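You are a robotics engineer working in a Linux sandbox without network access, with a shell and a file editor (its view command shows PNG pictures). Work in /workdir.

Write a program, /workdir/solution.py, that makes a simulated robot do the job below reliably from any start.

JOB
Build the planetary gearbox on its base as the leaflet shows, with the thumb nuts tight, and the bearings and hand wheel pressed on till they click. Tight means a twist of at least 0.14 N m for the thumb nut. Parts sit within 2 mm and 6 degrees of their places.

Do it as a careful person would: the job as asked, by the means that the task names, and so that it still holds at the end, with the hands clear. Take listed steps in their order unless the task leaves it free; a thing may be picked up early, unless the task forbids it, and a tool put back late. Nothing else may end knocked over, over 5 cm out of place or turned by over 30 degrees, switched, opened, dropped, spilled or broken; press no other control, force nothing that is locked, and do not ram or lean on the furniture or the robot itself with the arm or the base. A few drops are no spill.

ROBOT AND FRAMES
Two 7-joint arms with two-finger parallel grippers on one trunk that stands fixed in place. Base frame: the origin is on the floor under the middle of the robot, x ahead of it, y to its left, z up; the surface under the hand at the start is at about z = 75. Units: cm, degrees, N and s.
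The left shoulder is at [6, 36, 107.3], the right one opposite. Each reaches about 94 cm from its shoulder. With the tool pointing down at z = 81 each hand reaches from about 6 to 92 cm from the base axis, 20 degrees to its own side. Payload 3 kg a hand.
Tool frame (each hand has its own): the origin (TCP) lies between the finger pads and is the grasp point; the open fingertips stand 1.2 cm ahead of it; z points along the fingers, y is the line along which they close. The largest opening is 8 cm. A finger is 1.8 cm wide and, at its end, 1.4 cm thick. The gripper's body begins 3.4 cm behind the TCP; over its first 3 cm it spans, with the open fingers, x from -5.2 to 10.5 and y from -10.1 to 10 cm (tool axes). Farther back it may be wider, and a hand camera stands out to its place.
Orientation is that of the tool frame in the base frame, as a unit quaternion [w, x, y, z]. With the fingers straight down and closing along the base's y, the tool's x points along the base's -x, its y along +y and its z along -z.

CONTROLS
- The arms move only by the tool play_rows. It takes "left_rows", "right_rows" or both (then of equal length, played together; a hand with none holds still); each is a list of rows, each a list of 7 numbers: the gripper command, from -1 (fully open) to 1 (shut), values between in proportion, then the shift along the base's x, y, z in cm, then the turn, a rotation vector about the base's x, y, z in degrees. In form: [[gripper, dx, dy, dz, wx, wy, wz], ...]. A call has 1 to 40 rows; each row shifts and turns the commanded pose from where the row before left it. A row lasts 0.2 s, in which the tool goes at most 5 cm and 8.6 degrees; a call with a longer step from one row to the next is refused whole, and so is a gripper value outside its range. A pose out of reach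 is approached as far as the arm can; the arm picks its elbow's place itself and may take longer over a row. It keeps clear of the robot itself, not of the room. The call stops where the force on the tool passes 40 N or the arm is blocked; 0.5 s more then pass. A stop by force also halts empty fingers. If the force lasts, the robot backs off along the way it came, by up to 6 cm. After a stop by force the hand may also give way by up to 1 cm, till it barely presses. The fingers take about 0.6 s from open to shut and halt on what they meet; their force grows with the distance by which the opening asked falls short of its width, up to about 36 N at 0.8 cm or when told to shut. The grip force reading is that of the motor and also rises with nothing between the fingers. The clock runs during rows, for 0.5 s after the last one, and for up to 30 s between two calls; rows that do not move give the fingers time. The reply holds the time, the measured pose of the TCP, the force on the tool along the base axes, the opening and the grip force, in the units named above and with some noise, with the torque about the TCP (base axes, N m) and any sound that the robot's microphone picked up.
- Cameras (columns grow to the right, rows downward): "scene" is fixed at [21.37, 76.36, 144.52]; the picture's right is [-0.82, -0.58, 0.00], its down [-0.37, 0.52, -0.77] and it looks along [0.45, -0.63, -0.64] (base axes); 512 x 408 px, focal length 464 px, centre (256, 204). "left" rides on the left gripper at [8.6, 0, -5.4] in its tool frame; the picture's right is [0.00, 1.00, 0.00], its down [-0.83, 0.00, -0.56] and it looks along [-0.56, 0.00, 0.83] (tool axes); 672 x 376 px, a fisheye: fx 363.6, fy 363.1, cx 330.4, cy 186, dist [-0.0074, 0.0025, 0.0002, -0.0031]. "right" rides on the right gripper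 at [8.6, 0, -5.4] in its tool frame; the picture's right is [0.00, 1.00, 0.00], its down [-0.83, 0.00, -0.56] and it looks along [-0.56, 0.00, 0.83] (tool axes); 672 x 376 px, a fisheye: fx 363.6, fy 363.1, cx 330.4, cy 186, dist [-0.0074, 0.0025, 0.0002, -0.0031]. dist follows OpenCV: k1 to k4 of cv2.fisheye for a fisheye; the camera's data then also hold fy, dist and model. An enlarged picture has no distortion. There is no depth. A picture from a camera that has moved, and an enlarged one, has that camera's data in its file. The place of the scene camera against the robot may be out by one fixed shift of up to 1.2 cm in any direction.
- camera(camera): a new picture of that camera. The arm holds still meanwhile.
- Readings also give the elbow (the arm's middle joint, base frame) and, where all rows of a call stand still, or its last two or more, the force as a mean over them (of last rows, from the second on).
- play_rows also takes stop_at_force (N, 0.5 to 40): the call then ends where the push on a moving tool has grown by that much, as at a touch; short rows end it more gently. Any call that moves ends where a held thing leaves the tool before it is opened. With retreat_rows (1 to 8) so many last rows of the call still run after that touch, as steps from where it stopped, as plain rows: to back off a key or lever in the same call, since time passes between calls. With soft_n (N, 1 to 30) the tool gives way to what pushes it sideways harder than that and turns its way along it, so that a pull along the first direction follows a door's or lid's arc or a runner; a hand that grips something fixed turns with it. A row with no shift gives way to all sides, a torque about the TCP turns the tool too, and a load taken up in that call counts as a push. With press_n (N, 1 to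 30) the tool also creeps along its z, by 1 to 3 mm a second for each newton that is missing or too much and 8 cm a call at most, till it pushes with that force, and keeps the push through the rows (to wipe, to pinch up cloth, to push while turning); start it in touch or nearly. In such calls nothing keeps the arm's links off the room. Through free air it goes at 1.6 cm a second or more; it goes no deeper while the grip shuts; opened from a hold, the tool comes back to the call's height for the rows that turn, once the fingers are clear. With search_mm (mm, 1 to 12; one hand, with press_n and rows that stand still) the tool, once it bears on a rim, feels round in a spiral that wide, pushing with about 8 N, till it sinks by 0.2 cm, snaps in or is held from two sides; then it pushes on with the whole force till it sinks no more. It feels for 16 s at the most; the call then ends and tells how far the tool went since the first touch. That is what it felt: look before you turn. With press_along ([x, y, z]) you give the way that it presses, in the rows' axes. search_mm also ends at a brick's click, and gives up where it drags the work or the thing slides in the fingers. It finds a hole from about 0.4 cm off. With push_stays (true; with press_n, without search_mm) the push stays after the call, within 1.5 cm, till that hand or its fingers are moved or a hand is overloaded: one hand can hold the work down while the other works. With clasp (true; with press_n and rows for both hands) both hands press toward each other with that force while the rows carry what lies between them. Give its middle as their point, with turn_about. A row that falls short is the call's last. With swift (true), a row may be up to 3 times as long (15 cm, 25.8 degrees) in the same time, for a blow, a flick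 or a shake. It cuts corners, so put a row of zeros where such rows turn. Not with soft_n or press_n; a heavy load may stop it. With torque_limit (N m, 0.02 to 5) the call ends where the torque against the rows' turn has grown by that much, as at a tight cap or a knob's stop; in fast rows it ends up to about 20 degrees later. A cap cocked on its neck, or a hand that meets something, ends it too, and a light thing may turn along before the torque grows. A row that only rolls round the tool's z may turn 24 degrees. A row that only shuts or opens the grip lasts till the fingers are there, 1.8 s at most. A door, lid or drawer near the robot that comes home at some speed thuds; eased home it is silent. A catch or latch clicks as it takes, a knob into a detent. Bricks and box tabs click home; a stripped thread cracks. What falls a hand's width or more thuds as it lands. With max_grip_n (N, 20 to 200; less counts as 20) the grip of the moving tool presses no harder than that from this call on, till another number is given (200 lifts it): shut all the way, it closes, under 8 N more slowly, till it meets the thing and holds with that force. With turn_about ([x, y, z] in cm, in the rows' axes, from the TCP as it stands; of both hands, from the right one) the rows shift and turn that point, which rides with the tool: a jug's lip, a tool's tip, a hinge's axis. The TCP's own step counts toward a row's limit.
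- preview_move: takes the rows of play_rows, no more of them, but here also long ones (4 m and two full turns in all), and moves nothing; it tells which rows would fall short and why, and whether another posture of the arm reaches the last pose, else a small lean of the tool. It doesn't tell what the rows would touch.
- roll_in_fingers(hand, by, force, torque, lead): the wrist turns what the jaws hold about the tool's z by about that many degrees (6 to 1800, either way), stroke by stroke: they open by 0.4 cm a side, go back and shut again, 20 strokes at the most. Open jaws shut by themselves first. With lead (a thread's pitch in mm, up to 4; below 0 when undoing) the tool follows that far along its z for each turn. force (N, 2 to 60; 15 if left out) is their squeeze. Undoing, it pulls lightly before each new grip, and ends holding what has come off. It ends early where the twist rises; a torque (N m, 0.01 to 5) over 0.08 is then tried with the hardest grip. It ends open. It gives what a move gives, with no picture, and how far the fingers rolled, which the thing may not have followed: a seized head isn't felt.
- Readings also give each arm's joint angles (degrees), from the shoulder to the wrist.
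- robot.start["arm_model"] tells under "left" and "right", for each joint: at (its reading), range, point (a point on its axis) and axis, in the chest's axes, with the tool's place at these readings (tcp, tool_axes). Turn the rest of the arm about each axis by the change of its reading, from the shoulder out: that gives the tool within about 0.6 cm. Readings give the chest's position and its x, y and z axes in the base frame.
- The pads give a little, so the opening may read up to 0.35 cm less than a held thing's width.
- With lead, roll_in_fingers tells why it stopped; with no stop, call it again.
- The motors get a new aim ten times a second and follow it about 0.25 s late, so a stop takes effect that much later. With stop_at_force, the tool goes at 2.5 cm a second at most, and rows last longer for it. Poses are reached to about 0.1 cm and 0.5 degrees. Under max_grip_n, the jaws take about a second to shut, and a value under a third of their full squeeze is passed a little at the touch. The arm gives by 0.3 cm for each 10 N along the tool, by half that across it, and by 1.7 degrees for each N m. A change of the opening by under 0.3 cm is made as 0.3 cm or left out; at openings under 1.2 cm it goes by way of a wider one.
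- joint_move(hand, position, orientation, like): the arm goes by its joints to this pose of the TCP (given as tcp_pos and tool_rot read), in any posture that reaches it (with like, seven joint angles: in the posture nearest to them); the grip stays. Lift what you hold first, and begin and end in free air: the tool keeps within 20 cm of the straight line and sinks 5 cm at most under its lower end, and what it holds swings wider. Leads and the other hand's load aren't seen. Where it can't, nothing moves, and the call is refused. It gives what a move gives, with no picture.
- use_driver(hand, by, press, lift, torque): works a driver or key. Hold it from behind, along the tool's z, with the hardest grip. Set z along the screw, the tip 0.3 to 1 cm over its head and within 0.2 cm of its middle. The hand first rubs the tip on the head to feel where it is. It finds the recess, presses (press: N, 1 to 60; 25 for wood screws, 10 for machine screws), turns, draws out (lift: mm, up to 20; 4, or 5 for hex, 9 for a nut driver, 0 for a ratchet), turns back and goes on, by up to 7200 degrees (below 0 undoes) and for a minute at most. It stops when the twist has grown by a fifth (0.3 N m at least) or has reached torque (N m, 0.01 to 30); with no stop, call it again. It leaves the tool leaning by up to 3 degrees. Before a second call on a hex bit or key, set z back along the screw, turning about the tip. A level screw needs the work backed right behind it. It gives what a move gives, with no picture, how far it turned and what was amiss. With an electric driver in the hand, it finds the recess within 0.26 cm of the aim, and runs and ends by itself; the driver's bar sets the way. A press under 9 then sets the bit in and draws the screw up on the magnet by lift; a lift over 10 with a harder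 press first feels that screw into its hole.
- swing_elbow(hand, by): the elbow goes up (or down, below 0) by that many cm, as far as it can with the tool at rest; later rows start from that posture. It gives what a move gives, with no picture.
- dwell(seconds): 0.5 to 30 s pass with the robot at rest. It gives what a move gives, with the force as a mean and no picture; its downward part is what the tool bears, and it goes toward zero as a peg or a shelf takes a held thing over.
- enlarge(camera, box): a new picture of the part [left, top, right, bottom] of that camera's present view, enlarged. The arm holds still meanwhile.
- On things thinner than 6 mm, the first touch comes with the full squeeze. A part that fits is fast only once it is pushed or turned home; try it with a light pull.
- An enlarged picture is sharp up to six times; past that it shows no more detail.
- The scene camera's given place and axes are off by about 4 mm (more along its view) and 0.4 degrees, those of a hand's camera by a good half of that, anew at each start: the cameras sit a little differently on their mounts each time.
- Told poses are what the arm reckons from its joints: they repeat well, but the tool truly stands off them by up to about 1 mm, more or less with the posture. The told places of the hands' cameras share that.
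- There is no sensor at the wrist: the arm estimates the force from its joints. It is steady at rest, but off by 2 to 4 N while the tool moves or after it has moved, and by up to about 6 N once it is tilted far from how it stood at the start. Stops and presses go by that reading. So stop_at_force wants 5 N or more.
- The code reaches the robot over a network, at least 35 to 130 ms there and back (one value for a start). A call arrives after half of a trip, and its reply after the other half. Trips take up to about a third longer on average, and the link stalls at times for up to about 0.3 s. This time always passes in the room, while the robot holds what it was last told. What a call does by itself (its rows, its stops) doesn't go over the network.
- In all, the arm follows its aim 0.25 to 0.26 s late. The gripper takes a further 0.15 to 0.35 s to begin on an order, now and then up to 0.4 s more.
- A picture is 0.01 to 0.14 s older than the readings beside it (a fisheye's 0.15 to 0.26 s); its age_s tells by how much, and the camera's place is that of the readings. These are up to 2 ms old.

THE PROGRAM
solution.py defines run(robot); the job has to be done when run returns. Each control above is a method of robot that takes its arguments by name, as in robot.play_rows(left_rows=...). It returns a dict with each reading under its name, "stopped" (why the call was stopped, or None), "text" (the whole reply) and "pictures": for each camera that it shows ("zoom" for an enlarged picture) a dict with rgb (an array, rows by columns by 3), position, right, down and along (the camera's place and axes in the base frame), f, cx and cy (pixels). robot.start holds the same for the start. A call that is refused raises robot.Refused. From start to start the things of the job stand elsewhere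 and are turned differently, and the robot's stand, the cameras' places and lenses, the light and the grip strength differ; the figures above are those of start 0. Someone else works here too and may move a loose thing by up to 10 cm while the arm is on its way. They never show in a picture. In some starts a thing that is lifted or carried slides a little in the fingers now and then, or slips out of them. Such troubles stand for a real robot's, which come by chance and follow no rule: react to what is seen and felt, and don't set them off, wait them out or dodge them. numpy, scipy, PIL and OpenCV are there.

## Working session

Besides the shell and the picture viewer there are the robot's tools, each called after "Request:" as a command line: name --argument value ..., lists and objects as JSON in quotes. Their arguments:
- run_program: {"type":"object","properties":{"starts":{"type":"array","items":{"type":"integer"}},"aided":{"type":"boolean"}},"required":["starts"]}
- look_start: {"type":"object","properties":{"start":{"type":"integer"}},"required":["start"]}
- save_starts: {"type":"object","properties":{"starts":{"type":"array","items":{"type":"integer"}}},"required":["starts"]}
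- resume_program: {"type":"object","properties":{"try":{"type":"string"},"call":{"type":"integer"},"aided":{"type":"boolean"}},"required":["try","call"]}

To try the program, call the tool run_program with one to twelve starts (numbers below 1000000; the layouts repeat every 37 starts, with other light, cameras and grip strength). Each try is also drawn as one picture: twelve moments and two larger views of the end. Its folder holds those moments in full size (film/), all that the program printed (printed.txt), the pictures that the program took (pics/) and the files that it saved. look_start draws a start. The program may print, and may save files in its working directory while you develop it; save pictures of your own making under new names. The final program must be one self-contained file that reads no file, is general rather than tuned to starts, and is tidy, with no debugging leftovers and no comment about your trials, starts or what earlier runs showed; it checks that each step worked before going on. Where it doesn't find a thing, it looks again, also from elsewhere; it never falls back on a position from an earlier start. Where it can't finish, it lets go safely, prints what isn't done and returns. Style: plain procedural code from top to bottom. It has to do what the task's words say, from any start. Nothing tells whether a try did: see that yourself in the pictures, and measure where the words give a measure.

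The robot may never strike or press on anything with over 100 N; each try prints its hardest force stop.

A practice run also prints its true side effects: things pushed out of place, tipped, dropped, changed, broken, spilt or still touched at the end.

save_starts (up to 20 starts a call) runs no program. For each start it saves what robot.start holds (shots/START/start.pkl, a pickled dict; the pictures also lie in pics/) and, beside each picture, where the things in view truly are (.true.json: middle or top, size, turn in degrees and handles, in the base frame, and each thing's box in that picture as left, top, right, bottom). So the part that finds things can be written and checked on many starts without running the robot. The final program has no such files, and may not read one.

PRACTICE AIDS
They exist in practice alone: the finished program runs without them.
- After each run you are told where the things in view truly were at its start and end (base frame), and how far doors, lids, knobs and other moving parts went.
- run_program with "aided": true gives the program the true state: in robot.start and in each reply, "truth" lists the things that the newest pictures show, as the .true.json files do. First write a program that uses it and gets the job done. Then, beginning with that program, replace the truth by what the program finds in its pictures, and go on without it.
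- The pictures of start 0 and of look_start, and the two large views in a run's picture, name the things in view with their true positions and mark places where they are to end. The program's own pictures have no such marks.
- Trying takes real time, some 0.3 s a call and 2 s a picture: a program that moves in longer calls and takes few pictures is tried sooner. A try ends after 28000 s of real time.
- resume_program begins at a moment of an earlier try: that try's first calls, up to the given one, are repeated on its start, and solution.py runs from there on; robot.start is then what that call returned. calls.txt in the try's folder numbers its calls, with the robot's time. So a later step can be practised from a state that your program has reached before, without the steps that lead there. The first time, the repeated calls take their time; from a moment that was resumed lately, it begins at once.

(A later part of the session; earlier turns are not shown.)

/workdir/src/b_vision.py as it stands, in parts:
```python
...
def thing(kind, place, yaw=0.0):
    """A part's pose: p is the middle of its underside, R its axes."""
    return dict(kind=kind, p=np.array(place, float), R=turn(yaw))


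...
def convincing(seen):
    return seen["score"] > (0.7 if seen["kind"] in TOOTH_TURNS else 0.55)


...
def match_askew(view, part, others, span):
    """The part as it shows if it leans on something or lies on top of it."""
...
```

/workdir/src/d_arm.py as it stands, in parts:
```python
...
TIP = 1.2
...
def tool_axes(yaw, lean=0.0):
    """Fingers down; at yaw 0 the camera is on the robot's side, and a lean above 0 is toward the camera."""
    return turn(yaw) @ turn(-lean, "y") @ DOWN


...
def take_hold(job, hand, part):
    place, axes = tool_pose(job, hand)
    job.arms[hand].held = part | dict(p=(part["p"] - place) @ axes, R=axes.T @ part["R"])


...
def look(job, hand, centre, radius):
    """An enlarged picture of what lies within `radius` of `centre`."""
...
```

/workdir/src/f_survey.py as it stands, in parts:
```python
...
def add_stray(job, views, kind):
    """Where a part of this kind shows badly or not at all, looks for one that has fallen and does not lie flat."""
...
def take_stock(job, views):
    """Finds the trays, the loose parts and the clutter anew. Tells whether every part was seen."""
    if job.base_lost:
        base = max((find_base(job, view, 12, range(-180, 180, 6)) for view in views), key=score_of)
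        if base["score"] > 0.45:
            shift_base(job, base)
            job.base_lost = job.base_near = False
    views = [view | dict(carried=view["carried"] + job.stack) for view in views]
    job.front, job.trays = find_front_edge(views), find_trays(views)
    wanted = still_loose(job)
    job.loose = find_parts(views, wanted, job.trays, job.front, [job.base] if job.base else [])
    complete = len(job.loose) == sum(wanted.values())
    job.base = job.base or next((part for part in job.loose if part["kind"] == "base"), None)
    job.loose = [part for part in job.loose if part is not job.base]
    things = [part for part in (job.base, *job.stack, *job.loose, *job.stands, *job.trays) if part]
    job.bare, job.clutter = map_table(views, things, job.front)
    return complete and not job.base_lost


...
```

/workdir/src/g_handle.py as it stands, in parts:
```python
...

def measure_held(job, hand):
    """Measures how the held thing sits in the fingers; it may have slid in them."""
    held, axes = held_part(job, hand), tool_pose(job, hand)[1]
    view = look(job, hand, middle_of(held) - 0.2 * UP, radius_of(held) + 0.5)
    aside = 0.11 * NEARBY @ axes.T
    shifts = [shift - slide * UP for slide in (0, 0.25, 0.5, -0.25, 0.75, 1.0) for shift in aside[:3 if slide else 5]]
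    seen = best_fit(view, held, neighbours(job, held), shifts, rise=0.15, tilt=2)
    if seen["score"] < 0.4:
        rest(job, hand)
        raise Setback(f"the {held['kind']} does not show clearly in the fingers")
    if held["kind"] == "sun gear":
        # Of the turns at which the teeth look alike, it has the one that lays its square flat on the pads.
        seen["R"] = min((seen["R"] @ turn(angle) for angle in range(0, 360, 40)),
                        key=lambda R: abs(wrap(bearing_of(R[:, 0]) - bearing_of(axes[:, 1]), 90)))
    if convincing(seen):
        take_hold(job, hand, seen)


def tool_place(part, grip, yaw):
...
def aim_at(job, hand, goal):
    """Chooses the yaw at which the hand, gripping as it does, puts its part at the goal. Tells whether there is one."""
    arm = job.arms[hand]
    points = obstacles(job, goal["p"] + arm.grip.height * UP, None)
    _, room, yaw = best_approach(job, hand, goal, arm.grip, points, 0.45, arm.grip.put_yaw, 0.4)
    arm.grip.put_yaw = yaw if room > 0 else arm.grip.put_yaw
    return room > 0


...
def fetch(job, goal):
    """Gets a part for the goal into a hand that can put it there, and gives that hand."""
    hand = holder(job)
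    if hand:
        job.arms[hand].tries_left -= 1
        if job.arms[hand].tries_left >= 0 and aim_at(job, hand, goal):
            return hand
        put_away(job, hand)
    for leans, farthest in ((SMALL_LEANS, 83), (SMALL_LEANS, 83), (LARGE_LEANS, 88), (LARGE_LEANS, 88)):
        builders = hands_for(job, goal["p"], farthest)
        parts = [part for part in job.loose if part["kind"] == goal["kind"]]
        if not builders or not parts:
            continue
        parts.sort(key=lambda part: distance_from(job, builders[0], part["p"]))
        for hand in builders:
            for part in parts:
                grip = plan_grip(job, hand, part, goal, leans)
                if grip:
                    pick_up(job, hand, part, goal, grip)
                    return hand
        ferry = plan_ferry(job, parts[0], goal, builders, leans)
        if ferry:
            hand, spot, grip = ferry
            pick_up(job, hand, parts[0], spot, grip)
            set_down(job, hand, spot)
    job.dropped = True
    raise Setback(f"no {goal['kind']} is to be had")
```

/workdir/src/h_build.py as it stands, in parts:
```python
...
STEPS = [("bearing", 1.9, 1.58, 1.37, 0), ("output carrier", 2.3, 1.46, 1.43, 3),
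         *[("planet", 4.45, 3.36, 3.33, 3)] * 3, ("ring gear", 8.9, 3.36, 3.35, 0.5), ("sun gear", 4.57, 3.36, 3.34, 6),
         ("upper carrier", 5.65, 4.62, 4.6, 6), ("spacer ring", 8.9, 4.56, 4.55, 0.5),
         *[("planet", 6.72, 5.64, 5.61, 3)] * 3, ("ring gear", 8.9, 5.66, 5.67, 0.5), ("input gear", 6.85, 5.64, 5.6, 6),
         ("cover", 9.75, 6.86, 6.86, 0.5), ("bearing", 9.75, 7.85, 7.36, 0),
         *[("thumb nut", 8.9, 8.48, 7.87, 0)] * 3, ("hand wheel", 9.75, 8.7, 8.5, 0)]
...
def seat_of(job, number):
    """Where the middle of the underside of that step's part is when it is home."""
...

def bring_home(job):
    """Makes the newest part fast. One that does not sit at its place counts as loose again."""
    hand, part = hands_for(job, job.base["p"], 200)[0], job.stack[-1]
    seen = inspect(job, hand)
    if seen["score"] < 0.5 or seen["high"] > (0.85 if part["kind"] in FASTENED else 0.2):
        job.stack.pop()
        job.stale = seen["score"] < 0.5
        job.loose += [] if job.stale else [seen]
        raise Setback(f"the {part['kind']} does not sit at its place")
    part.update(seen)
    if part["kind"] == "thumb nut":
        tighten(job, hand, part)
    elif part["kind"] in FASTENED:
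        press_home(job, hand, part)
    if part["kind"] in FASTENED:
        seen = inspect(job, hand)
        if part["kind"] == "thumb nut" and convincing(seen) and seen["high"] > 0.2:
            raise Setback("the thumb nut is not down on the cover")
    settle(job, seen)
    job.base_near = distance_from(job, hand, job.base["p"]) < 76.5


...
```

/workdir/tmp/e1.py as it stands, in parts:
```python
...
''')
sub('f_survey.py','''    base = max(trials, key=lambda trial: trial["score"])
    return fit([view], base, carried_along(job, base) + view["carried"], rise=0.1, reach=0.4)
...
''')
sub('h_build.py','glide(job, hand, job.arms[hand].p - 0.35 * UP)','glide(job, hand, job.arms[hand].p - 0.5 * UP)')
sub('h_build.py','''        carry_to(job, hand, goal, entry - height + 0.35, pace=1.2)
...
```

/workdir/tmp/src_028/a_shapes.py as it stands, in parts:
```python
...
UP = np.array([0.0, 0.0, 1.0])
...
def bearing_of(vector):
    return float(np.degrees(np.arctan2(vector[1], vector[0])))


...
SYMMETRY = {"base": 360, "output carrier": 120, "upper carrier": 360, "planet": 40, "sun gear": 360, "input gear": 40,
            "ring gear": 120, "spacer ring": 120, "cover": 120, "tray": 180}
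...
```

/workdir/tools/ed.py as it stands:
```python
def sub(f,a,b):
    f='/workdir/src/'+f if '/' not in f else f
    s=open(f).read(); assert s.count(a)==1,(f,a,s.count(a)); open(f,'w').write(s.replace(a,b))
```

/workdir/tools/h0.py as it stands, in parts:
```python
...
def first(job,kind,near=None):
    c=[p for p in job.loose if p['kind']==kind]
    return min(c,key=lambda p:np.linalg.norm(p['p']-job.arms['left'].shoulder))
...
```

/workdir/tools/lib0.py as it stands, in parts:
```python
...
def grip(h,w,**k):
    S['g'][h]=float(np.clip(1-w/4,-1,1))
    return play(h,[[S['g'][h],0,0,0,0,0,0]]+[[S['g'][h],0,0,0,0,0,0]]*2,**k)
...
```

```bash
cd /workdir && python3 - <<'EOF'
exec(open('tools/ed.py').read())
sub('f_survey.py','''    complete = len(job.loose) == sum(wanted.values())
    job.base = job.base or next((part for part in job.loose if part["kind"] == "base"), None)
''','''    if job.base:
        add_stray(job, views, STEPS[len(job.stack)][0])
    complete = len(job.loose) >= sum(wanted.values())
    job.base = job.base or next((part for part in job.loose if part["kind"] == "base"), None)
''')
sub('g_handle.py','''    if convincing(seen):
        take_hold(job, hand, seen)
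''','''    if convincing(seen):
        take_hold(job, hand, seen)
        revise_grip(job.arms[hand])
''')
sub('g_handle.py','''def measure_held(job, hand):''','''def revise_grip(arm):
    """Brings the planned grip into line with how the part is in fact held."""
    axes = tool_axes(0, arm.grip.lean)
    arm.grip.offset, _, arm.grip.height = axes @ (TIP * UP - arm.held["p"]) * [-1, 1, 1]
    if arm.held["kind"] in SYMMETRY:
        arm.grip.turn = -bearing_of(axes @ arm.held["R"][:, 0])


def measure_held(job, hand):''')
sub('g_handle.py','''    arm.grip.put_yaw = yaw if room > 0 else arm.grip.put_yaw
    return room > 0''','''    arm.grip.put_yaw = yaw if room > -0.05 else arm.grip.put_yaw
    return room > -0.05''')
sub('g_handle.py','''        if not builders or not parts:
''','''        # One that has fallen may lie on others, so it is taken first.
        parts = [part for part in parts if part.get("stray")] or parts
        if not builders or not parts:
''')
sub('h_build.py','''def bring_home(job):''','''def find_on_top(job, hand, kind):
    """A part that has fallen on the gearbox and lies there anyhow, or None."""
    seat = seat_of(job, len(job.stack))
    view = look(job, hand, job.base["p"] + 6 * UP, 7)
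    levels = np.arange(seat[2], job.base["p"][2] + 9, 1.6)
    seen = max((match_askew(view, thing(kind, [*seat[:2], z]), [job.base, *job.stack], 1.8) for z in levels), key=score_of)
    if seen["score"] > 0.68 and all(np.linalg.norm(seen["p"] - part["p"]) > 0.8 for part in job.stack if part["kind"] == kind):
        return seen


def bring_home(job):''')
sub('h_build.py','''        job.stale = seen["score"] < 0.5
        job.loose += [] if job.stale else [seen]
''','''        seen = seen if seen["score"] > 0.65 else find_on_top(job, hand, part["kind"])
        job.loose += [seen | dict(stray=True)] if seen else []
        job.stale = not seen
''')
EOF
grep -h "  held upper carrier\|  held output carrier" runs/02[689]*/log.txt | grep -o "^  held [a-z]*\|s 0\.[0-9]*" | paste - - | awk '{print $2,$4}' | sort | awk '{n[$1]++; if(n[$1]<=28) a[$1]=a[$1]" "$2} END{for(k in a) print k, n[k], a[k]}'; for r in runs/02[689]*; do grep "  held upper carrier" $r/log.txt | grep -o "s 0\.[0-9]*" | sort | head -1 | sed "s/^/$(basename $r) /"; done | sort -k3 | head -8; sed -n '269,282p' runs/029_start77/log.txt | cut -c1-150
```

```text
upper 133  0.56 0.56 0.56 0.57 0.59 0.59 0.59 0.59 0.60 0.62 0.62 0.62 0.62 0.62 0.62 0.62 0.62 0.62 0.62 0.62 0.62 0.62 0.62 0.62 0.62 0.63 0.63 0.64
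output 111  0.76 0.77 0.81 0.81 0.82 0.82 0.83 0.83 0.83 0.83 0.84 0.84 0.84 0.84 0.84 0.85 0.85 0.86 0.86 0.86 0.86 0.86 0.86 0.86 0.86 0.87 0.87 0.87
028_start56 s 0.56
029_start93 s 0.56
028_start43 s 0.57
026_start6 s 0.59
028_start53 s 0.60
026_start10 s 0.63
026_start18 s 0.63
026_start16 s 0.66
Setback: the ring gear slipped out of the fingers
=== call 693 BACKOFF t 1143.1 real 1953 cpu 334
=== call 696 STEP 12 ring gear t 1146.0 real 1955 cpu 334
=== call 696 STEP 12 ring gear t 1146.0 real 1955 cpu 334
  base base [72.36 11.49 74.89] yaw -98.8 tilt [0. 0.] s 0.63 [ 0.02 -0.01 -0.04] dbg_0700 
      pla r 1.475 a 24.2 h 5.636 yaw -16.3 t 0.0 s 0.78 | pla r 1.662 a 148.9 h 5.624 yaw -5.5 t 0.0 s 0.80 | pla r 1.565 a -90.5 h 5.610 yaw -18.4 t 
  SEAT ring gear r 0.034 a -156.4 h 5.748 yaw -2.2 tilt 0.3 s 0.14 high 0.08
  base base [72.38 11.48 74.98] yaw -98.8 tilt [0. 0.] s 0.77 [ 0.02 -0.    0.09] dbg_0703 
      pla r 1.471 a 20.2 h 5.640 yaw -18.1 t 0.0 s 0.85 | pla r 1.662 a 148.9 h 5.624 yaw -5.5 t 0.0 s 0.80 | pla r 1.565 a -90.5 h 5.610 yaw -18.4 t 
  SEAT ring gear r 0.027 a 87.8 h 5.791 yaw -2.3 tilt 0.3 s 0.14 high 0.12
  base base [72.32 11.48 74.96] yaw -98.9 tilt [0. 0.] s 0.70 [-0.06 -0.   -0.02] dbg_0706 
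      pla r 1.421 a 22.7 h 5.643 yaw -16.3 t 0.0 s 0.75 | pla r 1.657 a 151.0 h 5.625 yaw -4.6 t 0.0 s 0.86 | pla r 1.565 a -90.5 h 5.610 yaw -18.4 t 
  SEAT ring gear r 0.040 a 43.2 h 5.940 yaw 1.1 tilt 0.7 s 0.17 high 0.27
Setback: the ring gear does not sit at its place
```

```bash
cd /workdir && cat /tmp/bash_jobs.1000/668c1e22cfcf/stdout | tail -50; cat /tmp/bash_jobs.1000/668c1e22cfcf/stderr | tail; cat tmp/a.txt tmp/b.txt; wc -l src/*.py
```

```text
029_start79 120 drop of bearing on ring gear at [79.1 27. [([66.0, -26.1, 75.4], 0.73)] -> [([79.5, 28.3, 76.0], [24.0, -16.0], 0.67)] 45+14 s
029_start79 251 drop of output carrier on spacer ring at  [] -> [([77.8, 44.0, 75.8], [-5.0, 23.0], 0.71)] 46+44 s
029_start93 86 drop of bearing plate at [75.5 20.1 75. ] [([74.6, 26.2, 75.4], 0.84), ([70.9, -16.0, 75.4], 0.79)] -> [] 47+0 s
029_start93 198 drop of output carrier on planet at [72.3 [([71.3, 4.6, 75.4], 0.38)] -> [([71.2, 4.0, 75.9], [1.0, 29.0], 0.76)] 47+43 s
029_start93 529 drop of upper carrier plate at [78.4 21.1 [([76.5, 30.4, 75.4], 0.28)] -> [([76.2, 29.9, 76.7], [-34.0, 11.0], 0.56)] 33+19 s
029_start93 684 drop of spacer ring on planet at [72.2  0 [([72.6, -0.5, 75.4], 0.52)] -> [] 28+0 s
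029_start93 1088 drop of ring gear on cover at [ 77.5 -26. [([78.3, -27.7, 75.4], 0.33)] -> [([77.2, -26.9, 76.5], [12.0, 2.0], 0.88)] 16+27 s
029_start93 1269 drop of cover on bearing at [ 68.9 -18.1  [([69.0, -19.4, 75.4], 0.71)] -> [] 12+0 s
029_start93 1389 drop of bearing plate at [77.8  7.4 74.9] [] -> [([79.9, 0.7, 76.1], [-24.0, -30.0], 0.64)] 10+13 s
028_start40 366  carrier slipped out of the fingers [([63.0, -18.0, 75.4], 0.33)] -> [([62.7, -17.8, 76.0], [10.0, 11.0], 0.78)] 33+26 s
028_start42 415  carrier slipped out of the fingers [([77.5, -2.3, 75.0], 0.39)] -> [([77.1, -2.2, 75.6], [-2.0, -16.0], 0.82)] 29+19 s
029_start83 119 drop of bearing on planet at [ 62.3 -20.7 [([62.0, 31.9, 75.4], 0.8), ([62.6, -21.0, 75.4], 0.3)] -> [([63.0, -20.6, 76.3], [-35.0, -4.0], 0.78)] 43+15 s
029_start83 289 drop of output carrier plate at [66.8  0. [([66.2, 1.3, 75.0], 0.37)] -> [([66.4, 0.8, 75.7], [-17.0, 10.0], 0.57)] 42+43 s
029_start83 642 drop of ring gear rim at [ 78.8 -12.5  75 [([70.6, 26.5, 75.4], 0.82), ([78.9, -12.7, 75.0], 0.35)] -> [([78.1, -12.5, 75.7], [9.0, -0.0], 0.85)] 32+14 s
029_start83 840 drop of upper carrier plate at [66.8  0.4 [([64.2, 0.6, 75.0], 0.9)] -> [] 28+0 s
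029_start83 957 drop of spacer ring on planet at [64.8 14 [([64.6, 14.3, 75.4], 0.38)] -> [([64.1, 13.9, 76.9], [11.0, -11.0], 0.72)] 29+41 s
029_start89 86 drop of bearing on spacer ring at [74.4 6 [([68.6, -6.8, 75.4], 0.81)] -> [([74.8, 59.7, 75.3], [-0.0, 0.0], 0.82)] 44+15 s
029_start89 212 drop of output carrier on planet at [67.7 [] -> [] 46+41 s
029_start74 120 drop of bearing on planet at [64.4 32.  7 [([65.0, 32.5, 75.4], 0.85), ([65.8, -15.9, 75.4], 0.75)] -> [] 45+0 s
029_start74 401 drop of ring gear on planet at [64.2  0.5 [([74.9, -11.5, 75.4], 0.92)] -> [([64.3, 0.9, 76.5], [-9.0, 2.0], 0.85)] 32+14 s
029_start74 621 drop of upper carrier on spacer ring at [ [] -> [([78.8, 50.0, 76.0], [10.0, -14.0], 0.75)] 26+18 s
029_start74 804 drop of spacer ring on planet at [63.6 -2 [([62.6, -2.8, 75.4], 0.32)] -> [([62.6, -2.6, 77.0], [-13.0, -15.0], 0.79)] 22+18 s
029_start79 120 drop of bearing on ring gear at [79.1 27. [([66.0, -26.1, 75.4], 0.73)] -> [([79.5, 28.3, 76.0], [24.0, -16.0], 0.67)] 45+14 s
029_start79 251 drop of output carrier on spacer ring at  [] -> [([77.8, 44.0, 75.8], [-5.0, 23.0], 0.71)] 46+44 s
029_start93 86 drop of bearing plate at [75.5 20.1 75. ] [([74.6, 26.2, 75.4], 0.84), ([70.9, -16.0, 75.4], 0.79)] -> [] 47+0 s
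029_start93 198 drop of output carrier on planet at [72.3 [([71.3, 4.6, 75.4], 0.38)] -> [([71.2, 4.0, 75.9], [1.0, 29.0], 0.76)] 47+43 s
029_start93 529 drop of upper carrier plate at [78.4 21.1 [([76.5, 30.4, 75.4], 0.28)] -> [([76.2, 29.9, 76.7], [-34.0, 11.0], 0.56)] 33+19 s
029_start93 684 drop of spacer ring on planet at [72.2  0 [([72.6, -0.5, 75.4], 0.52)] -> [] 28+0 s
029_start93 1088 drop of ring gear on cover at [ 77.5 -26. [([78.3, -27.7, 75.4], 0.33)] -> [([77.2, -26.9, 76.5], [12.0, 2.0], 0.88)] 16+27 s
029_start93 1269 drop of cover on bearing at [ 68.9 -18.1  [([69.0, -19.4, 75.4], 0.71)] -> [] 12+0 s
029_start93 1389 drop of bearing plate at [77.8  7.4 74.9] [] -> [([79.9, 0.7, 76.1], [-24.0, -30.0], 0.64)] 10+13 s
028_start40 366  carrier slipped out of the fingers [([63.0, -18.0, 75.4], 0.33)] -> [([62.7, -17.8, 76.0], [10.0, 11.0], 0.78)] 33+26 s
028_start42 415  carrier slipped out of the fingers [([77.5, -2.3, 75.0], 0.39)] -> [([77.1, -2.2, 75.6], [-2.0, -16.0], 0.82)] 29+19 s
029_start83 119 drop of bearing on planet at [ 62.3 -20.7 [([62.0, 31.9, 75.4], 0.8), ([62.6, -21.0, 75.4], 0.3)] -> [([63.0, -20.6, 76.3], [-35.0, -4.0], 0.78)] 43+15 s
029_start83 289 drop of output carrier plate at [66.8  0. [([66.2, 1.3, 75.0], 0.37)] -> [([66.4, 0.8, 75.7], [-17.0, 10.0], 0.57)] 42+43 s
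029_start83 642 drop of ring gear rim at [ 78.8 -12.5  75 [([70.6, 26.5, 75.4], 0.82), ([78.9, -12.7, 75.0], 0.35)] -> [([78.1, -12.5, 75.7], [9.0, -0.0], 0.85)] 32+14 s
029_start83 840 drop of upper carrier plate at [66.8  0.4 [([64.2, 0.6, 75.0], 0.9)] -> [] 28+0 s
029_start83 957 drop of spacer ring on planet at [64.8 14 [([64.6, 14.3, 75.4], 0.38)] -> [([64.1, 13.9, 76.9], [11.0, -11.0], 0.72)] 29+41 s
029_start89 86 drop of bearing on spacer ring at [74.4 6 [([68.6, -6.8, 75.4], 0.81)] -> [([74.8, 59.7, 75.3], [-0.0, 0.0], 0.82)] 44+15 s
029_start89 212 drop of output carrier on planet at [67.7 [] -> [] 46+41 s
029_start74 120 drop of bearing on planet at [64.4 32.  7 [([65.0, 32.5, 75.4], 0.85), ([65.8, -15.9, 75.4], 0.75)] -> [] 45+0 s
029_start74 401 drop of ring gear on planet at [64.2  0.5 [([74.9, -11.5, 75.4], 0.92)] -> [([64.3, 0.9, 76.5], [-9.0, 2.0], 0.85)] 32+14 s
029_start74 621 drop of upper carrier on spacer ring at [ [] -> [([78.8, 50.0, 76.0], [10.0, -14.0], 0.75)] 26+18 s
029_start74 804 drop of spacer ring on planet at [63.6 -2 [([62.6, -2.8, 75.4], 0.32)] -> [([62.6, -2.6, 77.0], [-13.0, -15.0], 0.79)] 22+18 s
  116 src/a_shapes.py
  251 src/b_vision.py
  160 src/c_detect.py
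  211 src/d_arm.py
  170 src/e_plan.py
  137 src/f_survey.py
  203 src/g_handle.py
  410 src/h_build.py
 1658 total
```

```bash
cd /workdir && cat src/a_shapes.py src/b_vision.py
```

```text
from types import SimpleNamespace

import cv2
import numpy as np
from scipy.spatial.transform import Rotation

TABLE, TRAY = 75.0, 75.4
STUD_RING, PIN_RING = 3.6, 1.62
THIRDS = (0.0, 120.0, 240.0)
UP = np.array([0.0, 0.0, 1.0])
PAINTS = {"ground": (112, 112, 104), "steel": (130, 130, 127), "black": (25, 25, 24), "white": (180, 180, 168),
          "yellow": (200, 170, 40), "orange": (175, 70, 18), "red": (160, 20, 25), "blue": (35, 70, 165),
          "green": (40, 115, 45), "teal": (20, 110, 105), "purple": (75, 35, 135), "brass": (170, 120, 35),
          "rubber": (25, 25, 24)}
PAINT_NUMBER = {name: i for i, name in enumerate(PAINTS)}


def turn(angle, axis="z"):
    return Rotation.from_euler(axis, angle, degrees=True).as_matrix()


def toward(angle, length=1.0):
    return length * np.array([np.cos(np.radians(angle)), np.sin(np.radians(angle)), 0.0])


def bearing_of(vector):
    return float(np.degrees(np.arctan2(vector[1], vector[0])))


def wrap(angle, period=360.0):
    return (angle + period / 2) % period - period / 2


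def circle(radius, centre=(0, 0), corners=48):
    a = np.arange(corners) * 2 * np.pi / corners
    return np.stack([centre[0] + radius * np.cos(a), centre[1] + radius * np.sin(a)], 1)


def rectangle(x, y, centre=(0, 0)):
    return np.array([[x, -y], [x, y], [-x, y], [-x, -y]]) / 2 + centre


def rosette(half, count):
    """An outline of `count` like sectors; `half` gives the upper half of the one on the x axis."""
    half = np.array(half, float)
    sector = np.vstack([half[::-1] * [1, -1], half])
    return np.vstack([sector @ turn(360 * i / count)[:2, :2].T for i in range(count)])


def prism(outline, foot, top, paint, holes=(), chamfer=0.0, marks="tfcl", relief=0.0):
    """An upright solid. marks: which edges to trust (top, foot, crease, limb)."""
    loops = [outline] + [hole[::-1] for hole in holes]
    points, normals = [], []
    for loop in loops:
        side = np.roll(loop, -1, 0) - loop
        length = np.linalg.norm(side, axis=1)
        ends = np.cumsum(length)
        count = max(20, int(ends[-1] / (0.05 + ends[-1] / 400)))
        along = (np.arange(count) + 0.5) * ends[-1] / count
        k = np.searchsorted(ends, along)
        unit = side[k] / length[k, None]
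        points.append(loop[k] + unit * (along - ends[k] + length[k])[:, None])
        normals.append(unit[:, ::-1] * [1, -1])
    return dict(loops=loops, points=points, normals=normals, foot=foot, top=top, paint=PAINT_NUMBER[paint],
                chamfer=chamfer, marks=marks, relief=relief)


def lugged(radius=2.98, lug=0.7):
    cap = [(STUD_RING + lug * np.cos(a), lug * np.sin(a)) for a in np.radians(np.arange(7.5, 90, 15))]
    arc = [(radius * np.cos(a), radius * np.sin(a)) for a in np.linspace(np.arcsin(lug / radius), np.radians(57.5), 10)]
    return rosette(cap + arc, 3)


def posts(ring, radius, foot, top, paint, chamfer=0.0, marks="tl"):
    return [prism(circle(radius, toward(a, ring), 24), foot, top, paint, (), chamfer, marks) for a in THIRDS]


GEAR = rosette([(0.95, 0.058), (0.869, 0.098), (0.788, 0.131), (0.707, 0.138), (0.607, 0.13), (0.592, 0.18)], 9)
RING_TEETH = rosette([(2.625, 0.07), (2.495, 0.118), (2.36, 0.17), (2.3, 0.19)], 27)
LUG_HOLES = [circle(0.325, toward(a, STUD_RING), 24) for a in THIRDS]
SHAPES = {
    "base": [prism(rectangle(10.95, 11.95), 0, 0.8, "steel", (), 0.04, "tc"),
             prism(lugged(), 0.8, 1.38, "black", marks="tfl"),
             prism(circle(2.4), 1.38, 1.9, "black", [circle(1.52)], 0.03, "tcl"),
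             *posts(STUD_RING, 0.69, 0.8, 3.3, "black", marks="tfl"), *posts(STUD_RING, 0.293, 3.3, 8.87, "steel", 0.1)],
    "bearing": [prism(circle(1.5), 0, 0.9, "steel", [circle(1.257)], 0.03, "tfc", 0.03),
                prism(circle(0.782), 0, 0.9, "steel", [circle(0.495)], 0.03, "tc"),
                prism(circle(1.257), 0, 0.85, "rubber", [circle(0.782)], marks="")],
    "output carrier": [prism(circle(0.48), 0, 0.9, "white", marks=""),
                       prism(circle(2.25, corners=64), 0.9, 1.89, "white", (), 0.06),
                       *posts(PIN_RING, 0.25, 1.89, 2.98, "steel", 0.08)],
    "upper carrier": [prism(circle(2.25, corners=64), 0, 1.02, "green", [rectangle(0.94, 0.94)], 0.1, relief=0.04),
                      *posts(PIN_RING, 0.25, 1.02, 2.08, "steel", 0.08)],
    "planet": [prism(GEAR, 0, 1.21, "yellow", [circle(0.262, corners=24)], 0.11, relief=0.04)],
    "sun gear": [prism(GEAR, 0, 1.27, "orange", (), 0.1, relief=0.04),
                 prism(rectangle(0.89, 0.89), 1.27, 2.28, "orange", (), 0.11)],
    "input gear": [prism(GEAR, 0, 1.2, "red", (), 0.1, relief=0.04),
                   prism(circle(0.48), 1.2, 4.1, "red", (), 0.1, "tl")],
    "ring gear": [prism(lugged(), 0, 1.2, "blue", [RING_TEETH] + LUG_HOLES, 0.1, relief=0.04)],
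    "spacer ring": [prism(lugged(), 0, 1.12, "white", [circle(2.626, corners=64)] + LUG_HOLES, 0.07, relief=0.04)],
    "cover": [prism(lugged(), 0, 1.02, "teal", [circle(1.51)] + LUG_HOLES, 0.1, relief=0.04),
              prism(circle(1.51), 0, 0.46, "teal", [circle(0.64)], marks="t")],
    "thumb nut": [prism(circle(1.067), 0, 1.4, "black", [circle(0.473)], 0.03, "tfl"),
                  prism(circle(0.473), 0, 1.4, "brass", [circle(0.33)], marks="tc")],
    "hand wheel": [prism(circle(1.48), 0, 1.77, "purple", (), 0.03)],
    "tray": [prism(rectangle(20.4, 33.5), 0, 1.0, "steel", [rectangle(19.6, 32.7)], marks="t")],
    "stand": [prism(circle(0.7), 0, 0.9, "steel")],
    "finger": [prism(rectangle(1.9, 1.5, (0, 0.71)), -0.03, 1.9, "black", marks=""),
               prism(rectangle(2.1, 2.2, (0, 1.35)), 1.9, 3.0, "black", marks=""),
               prism(rectangle(2.3, 2.2, (0, 2.1)), 3.0, 4.6, "white", marks="")],
}
SYMMETRY = {"base": 360, "output carrier": 120, "upper carrier": 360, "planet": 40, "sun gear": 360, "input gear": 40,
            "ring gear": 120, "spacer ring": 120, "cover": 120, "tray": 180}
# For the gears: the turns from which a fit is tried again.
TOOTH_TURNS = {"planet": (10, -10, 20), "input gear": (10, -10, 20), "sun gear": (90, 180, 270, 10, -10, 20)}
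LOOKALIKE = {"base": 120, "upper carrier": 120, "sun gear": 40}


CHROMA_AXES = np.array([[1, -1, 0], [1, 1, -2]]) / np.array([[2 ** 0.5], [6 ** 0.5]])
PAINT_CHROMA = np.array([CHROMA_AXES @ c / (np.mean(c) + 20) for c in PAINTS.values()])


def thing(kind, place, yaw=0.0):
    """A part's pose: p is the middle of its underside, R its axes."""
    return dict(kind=kind, p=np.array(place, float), R=turn(yaw))


def yaw_of(part):
    return bearing_of(part["R"][:, 0])


def slope_along(part, yaw):
    """How steeply the part's underside rises in that direction, in degrees."""
    return float(-np.degrees(np.arcsin(part["R"][:, 2] @ toward(yaw))))


def askew(part):
    return part["R"][2, 2] < np.cos(np.radians(3))


def score_of(part):
    return part["score"]


def project(view, points):
    q = (points - view["eye"]) @ view["axes"].T
    return q[..., :2] / np.maximum(q[..., 2:], 0.5) * view["f"] + view["centre"]


def gradients(view, blur):
    """Gradients of brightness and two colour channels, each relative to the local brightness."""
    if blur not in view["gradients"]:
        rgb = view["rgb"].astype(np.float32)
        level = cv2.GaussianBlur(rgb.mean(2), (0, 0), 4 + blur) + 20
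        channels = cv2.GaussianBlur(rgb @ np.vstack([[1 / 3] * 3, CHROMA_AXES]).T.astype(np.float32), (0, 0), blur)
        gain = 2.5 * (blur + 0.7) / 8 / level[..., None]
        view["gradients"][blur] = [cv2.Sobel(channels, cv2.CV_32F, 1 - i, i) * gain for i in (0, 1)]
    return view["gradients"][blur]


def render(view, parts):
    """Per pixel: the height of the nearest surface, its paint, and the number of its part (0: none)."""
    slices = []
    for number, part in enumerate(parts, 1):
        for solid in SHAPES[part["kind"]]:
            flat = np.vstack(solid["loops"]) @ part["R"][:, :2].T + part["p"]
            cuts = np.cumsum([len(loop) for loop in solid["loops"]])[:-1]
            heights = np.linspace(solid["foot"], solid["top"], int((solid["top"] - solid["foot"]) / 0.07) + 2)
            pixels = project(view, flat + heights[:, None, None] * part["R"][:, 2])
            pixels = np.clip(pixels * 8, -1e5, 1e5).round().astype(np.int32)
            for z, loops in zip(heights, pixels):
                slices.append((part["p"][2] + z, solid["paint"], number, np.split(loops, cuts)))
    slices.sort(key=lambda s: s[0])
    index = np.zeros(view["rgb"].shape[:2], np.int32)
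    for i, s in enumerate(slices, 1):
        cv2.fillPoly(index, s[3], i, shift=3)
    return index, np.array([(0, 0, 0)] + [s[:3] for s in slices])


def outline_points(view, part):
    """Points on the part's edges as this view would see them, with each edge's way and its outward way."""
    eye = (view["eye"] - part["p"]) @ part["R"]
    found = []
    for number, solid in enumerate(SHAPES[part["kind"]]):
        c = solid["chamfer"]
        for loop, (p, n) in enumerate(zip(solid["points"], solid["normals"])):
            facing = ((eye[:2] - p) * n).sum(1)
            flat = (-facing > eye[2] - solid["top"]) * 1.0
            p, n = np.pad(p, ((0, 0), (0, 1))), np.pad(n, ((0, 0), (0, 1)))
            way = np.cross(UP, n)
            edges = {"t": (facing < 0, p - c * n * flat[:, None] + np.outer(solid["top"] - c + c * flat, UP), n + UP / 2),
                     "c": (facing > 0, p + (solid["top"] - c) * UP, n),
                     "f": (facing > 0, p + (solid["foot"] + solid["relief"]) * UP, n - UP / 2)}
            for mark, (chosen, points, outward) in edges.items():
                if mark in solid["marks"]:
                    tag = np.tile([number, loop, "tfcl".index(mark)], (chosen.sum(), 1))
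                    found.append(np.hstack([points[chosen], way[chosen], outward[chosen], tag]))
            if "l" in solid["marks"] and loop == 0:
                heights = np.arange(solid["foot"] + 0.12, solid["top"] - c - 0.03, 0.1)
                for i in np.flatnonzero(facing * np.roll(facing, -1) < 0):
                    j = (i + 1) % len(p)
                    side = np.cross(UP, eye - p[i])
                    side *= np.sign(side @ (n[i] + n[j])) / np.linalg.norm(side)
                    at = p[i] if (p[i] - p[j]) @ side > 0 else p[j]
                    found.append(np.hstack([at + np.outer(heights, UP), np.tile([*UP, *side, number, 0, 3], (len(heights), 1))]))
    found = np.vstack(found)
    return found[:, :3] @ part["R"].T + part["p"], found[:, 3:6] @ part["R"].T, found[:, 6:9] @ part["R"].T, found[:, 9:].astype(int)


def backdrop(view, others):
    return render(view, [*others, *view["fingers"]])


def visible_edges(view, part, behind):
    """The part's edge points that nothing in the backdrop hides, with the colour step expected across each."""
    points, way, outward, tag = outline_points(view, part)
    pixel = project(view, points)
    along = project(view, points + 0.01 * way) - pixel
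    normal = along[:, ::-1] * [1, -1] / (np.linalg.norm(along, axis=1, keepdims=True) + 1e-9)
    normal *= np.where(((project(view, points + 0.01 * outward) - pixel) * normal).sum(1) < 0, -1, 1)[:, None]
    scale = view["f"] / np.linalg.norm(part["p"] - view["eye"])
    size = np.array(view["rgb"].shape[1::-1])
    beside = np.clip(pixel + normal * (1.5 + 0.05 * scale) * [[[-1]], [[1]]], 0, size - 1).round().astype(int)
    own, rest = [table[index[beside[..., 1], beside[..., 0]]] for index, table in (render(view, [part]), behind)]
    inner, outer = np.where(own[..., :1] >= rest[..., :1], own, rest * [1, 1, 0])
    level = (points - part["p"]) @ part["R"][:, 2] + part["p"][2]
    crease = tag[:, 2] == 2
    seen = (inner[:, 2] == 1) & (inner[:, 0] < level + np.where(tag[:, 2] % 2, 0.45, 0.15))
    seen &= (outer[:, 0] < level + np.where(crease, 0.1, 0.02)) & (pixel > 4).all(1) & (pixel < size - 5).all(1)
    colour = PAINT_CHROMA[outer[:, 1].astype(int)] - PAINT_CHROMA[inner[:, 1].astype(int)]
    amount = np.linalg.norm(colour, axis=1, keepdims=True)
    colour = np.where(amount > 0.3, colour / (amount + 1e-9), 0)
    slope = np.stack([((project(view, points + d) - pixel) * normal).sum(1) for d in 1e-3 * np.eye(3)], 1) * 1e3
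    weight = np.where(crease & (amount[:, 0] <= 0.3) & (inner[:, 1] == outer[:, 1]), 0.35, 1.0)
    edges = dict(points=points, pixel=pixel, normal=normal, colour=colour, slope=slope, weight=weight, tag=tag, outward=outward)
    return {name: value[seen] for name, value in edges.items()} | {"scale": scale}


def edge_strength(view, edges, pixels, blur):
    """How strongly the picture shows each edge at the given pixels (points by trials by 2)."""
    g, h = [cv2.remap(slope, pixels.astype(np.float32), None, cv2.INTER_LINEAR) for slope in gradients(view, blur)]
    nx, ny = edges["normal"].T[:, :, None, None].astype(np.float32)
    colour = edges["colour"].astype(np.float32)
    across, along = [np.where(colour.any(1)[:, None], np.einsum("ptc,pc->pt", step[..., 1:], colour),
                              np.sqrt(np.einsum("ptc,ptc->pt", step, step))) for step in (g * nx + h * ny, h * nx - g * ny)]
    return across - 0.5 * np.abs(along)


def measure_edges(view, edges, reach):
    """For each edge point: how far along its normal the picture's edge lies (pixels), and a weight."""
    span = max(3.0, reach * edges["scale"])
    trials = np.linspace(-span, span, 2 * int(min(span, 20)) + 3)
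    strength = edge_strength(view, edges, edges["pixel"][:, None] + trials[:, None] * edges["normal"][:, None],
                             1.2 if span < 25 else 2.5)
    peak = (strength[:, 1:-1] >= strength[:, :-2]) & (strength[:, 1:-1] > strength[:, 2:])
    k = 1 + np.argmax(peak * strength[:, 1:-1] * (1 - 0.6 * (trials[1:-1] / span) ** 2), 1)
    a, b, c = [strength[np.arange(len(k)), k + i] for i in (-1, 0, 1)]
    offset = trials[k] + np.clip((a - c) / (2 * (a - 2 * b + c) - 1e-9), -0.5, 0.5) * (trials[1] - trials[0])
    return offset, edges["weight"] * peak.any(1) * np.clip((b - 0.04) / 0.25, 0, 1)


def robust_solve(rows, offsets, weights, width, spread, drift):
    """Least squares that ignores offsets far beyond `width`; the unknowns stay about `spread` from -drift."""
    x = np.zeros(rows.shape[1])
    stiffness = 1 / np.array(spread, float) ** 2
    for factor in (4, 2, 1.4, 1, 1, 1):
        w = weights / (1 + ((offsets - rows @ x) / (factor * width)) ** 2) ** 2 / width ** 2 / 8
        x = np.linalg.solve(rows.T @ (rows * w[:, None]) + np.diag(stiffness), rows.T @ (w * offsets) - stiffness * drift)
    return x


def pose_rows(edges, part):
    return np.hstack([edges["slope"], np.cross(edges["points"] - part["p"], edges["slope"]) * np.pi / 180])


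def moved(part, step):
    return part | dict(p=part["p"] + step[:3], R=Rotation.from_rotvec(step[3:], degrees=True).as_matrix() @ part["R"])


def fit(views, part, others=(), slide=1.0, rise=0.01, tilt=0.01, reach=0.15):
    """Draws the part's model onto the pictures' edges. Its score is the share of edges that were found."""
    drift = np.zeros(6)
    spread = [slide, slide, rise, tilt, tilt, 20 if part["kind"] in SYMMETRY else 0.01]
    backdrops = [backdrop(view, others) for view in views]
    for reach in (reach, reach * 0.7, 0.08, 0.06, 0.05):
        table = []
        for view, behind in zip(views, backdrops):
            edges = visible_edges(view, part, behind)
            if len(edges["pixel"]) >= 15:
                offsets, weights = measure_edges(view, edges, reach)
                lengths = np.column_stack([pose_rows(edges, part), offsets, np.ones_like(offsets)]) / edges["scale"]
                table.append(np.column_stack([lengths, weights, edges["weight"]]))
        if not table:
            return part | dict(score=0.0)
        table = np.vstack(table)
        rows, (offsets, pixel, weights, trust) = table[:, :6], table[:, 6:].T
        step = robust_solve(rows, offsets, weights, np.maximum(reach / 3, 0.8 * pixel), spread, drift)
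        part, drift = moved(part, step), drift + step
    near = np.abs(offsets - rows @ step) < np.maximum(0.03, 1.2 * pixel)
    return part | dict(score=float((np.minimum(2 * weights, trust) * near).sum() / trust.sum()))


def best_fit(view, part, others, shifts, **freedom):
    """Teeth offer false fits, so a fit that does not convince is tried again from the given shifts and other turns."""
    best = part | dict(score=0.0)
    for angle in (0, *TOOTH_TURNS.get(part["kind"], ())):
        for shift in shifts:
            if best["score"] < 0.8:
                trial = fit([view], moved(part, np.array([*shift, 0, 0, angle])), others, **freedom)
                best = trial if trial["score"] > best["score"] + 0.04 else best
    return best


def convincing(seen):
    return seen["score"] > (0.7 if seen["kind"] in TOOTH_TURNS else 0.55)


def search(view, part, others=(), span=0.6, turns=(0,), step=0.08):
    """The part's best place on a level grid round its present one, at the best of the given turns."""
    line = np.arange(-round(span / step), round(span / step) + 1) * step
    shifts = np.array([(x, y, 0) for x in line for y in line])
    best, behind = part | dict(score=0.0), backdrop(view, others)
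    for angle in turns:
        trial = part | dict(R=part["R"] @ turn(angle))
        edges = visible_edges(view, trial, behind)
        if len(edges["pixel"]) < 15:
            continue
        blur = float(np.clip(round(0.5 * step * edges["scale"]), 1, 6))
        chosen = np.linspace(0, len(edges["pixel"]) - 1, 220).astype(int)
        edges = {name: value[chosen] for name, value in edges.items() if name != "scale"}
        strength = edge_strength(view, edges, project(view, edges["points"][:, None] + shifts), blur)
        scores = edges["weight"] @ np.tanh(np.maximum(strength, 0) / 0.3) / edges["weight"].sum()
        if scores.max() > best["score"]:
            best = trial | dict(p=part["p"] + shifts[scores.argmax()], score=float(scores.max()))
    return best


def likeliest_turn(view, part, others):
    """Teeth, pins and studs look alike at several turns; the square that goes with them tells which one it is."""
    if part["kind"] not in LOOKALIKE:
        return part
    trials = [part | dict(R=part["R"] @ turn(angle)) for angle in range(0, 360, LOOKALIKE[part["kind"]])]
    best = max(trials, key=lambda trial: search(view, trial, others, 0, step=0.03)["score"])
    return fit([view], best, others, reach=0.1)


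def all_turns(part, step):
    return np.arange(0, LOOKALIKE.get(part["kind"], SYMMETRY.get(part["kind"], 1)), step)


def match(view, part, others, span):
    """Looks for the part within `span` of where it is thought to be, at any turn."""
    found = search(view, part, others, span, all_turns(part, 5), max(0.08, span / 8))
    return likeliest_turn(view, fit([view], found, others), others)


def match_askew(view, part, others, span):
    """The part as it shows if it leans on something or lies on top of it."""
    middle, trials = middle_of(part), []
    ray = (view["eye"] - middle) / (view["eye"][2] - middle[2])
    for tilt, heading in [(0, 0)] + [(12, a) for a in range(0, 360, 90)] + [(26, a) for a in range(0, 360, 45)]:
        axes = Rotation.from_rotvec(toward(heading, tilt), degrees=True).as_matrix()
        lift = radius_of(part) * np.sin(np.radians(tilt)) if tilt else 1.0
        trial = part | dict(p=middle + ray * lift - axes[:, 2] * height_of(part) / 2, R=axes)
        found = search(view, trial, others, span, all_turns(part, 8), 0.15)
        trials.append(fit([view], found, others, rise=0.5, tilt=8, reach=0.3))
    return fit([view], match(view, max(trials, key=score_of), others, 0.1), others, rise=0.3, tilt=4)
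```

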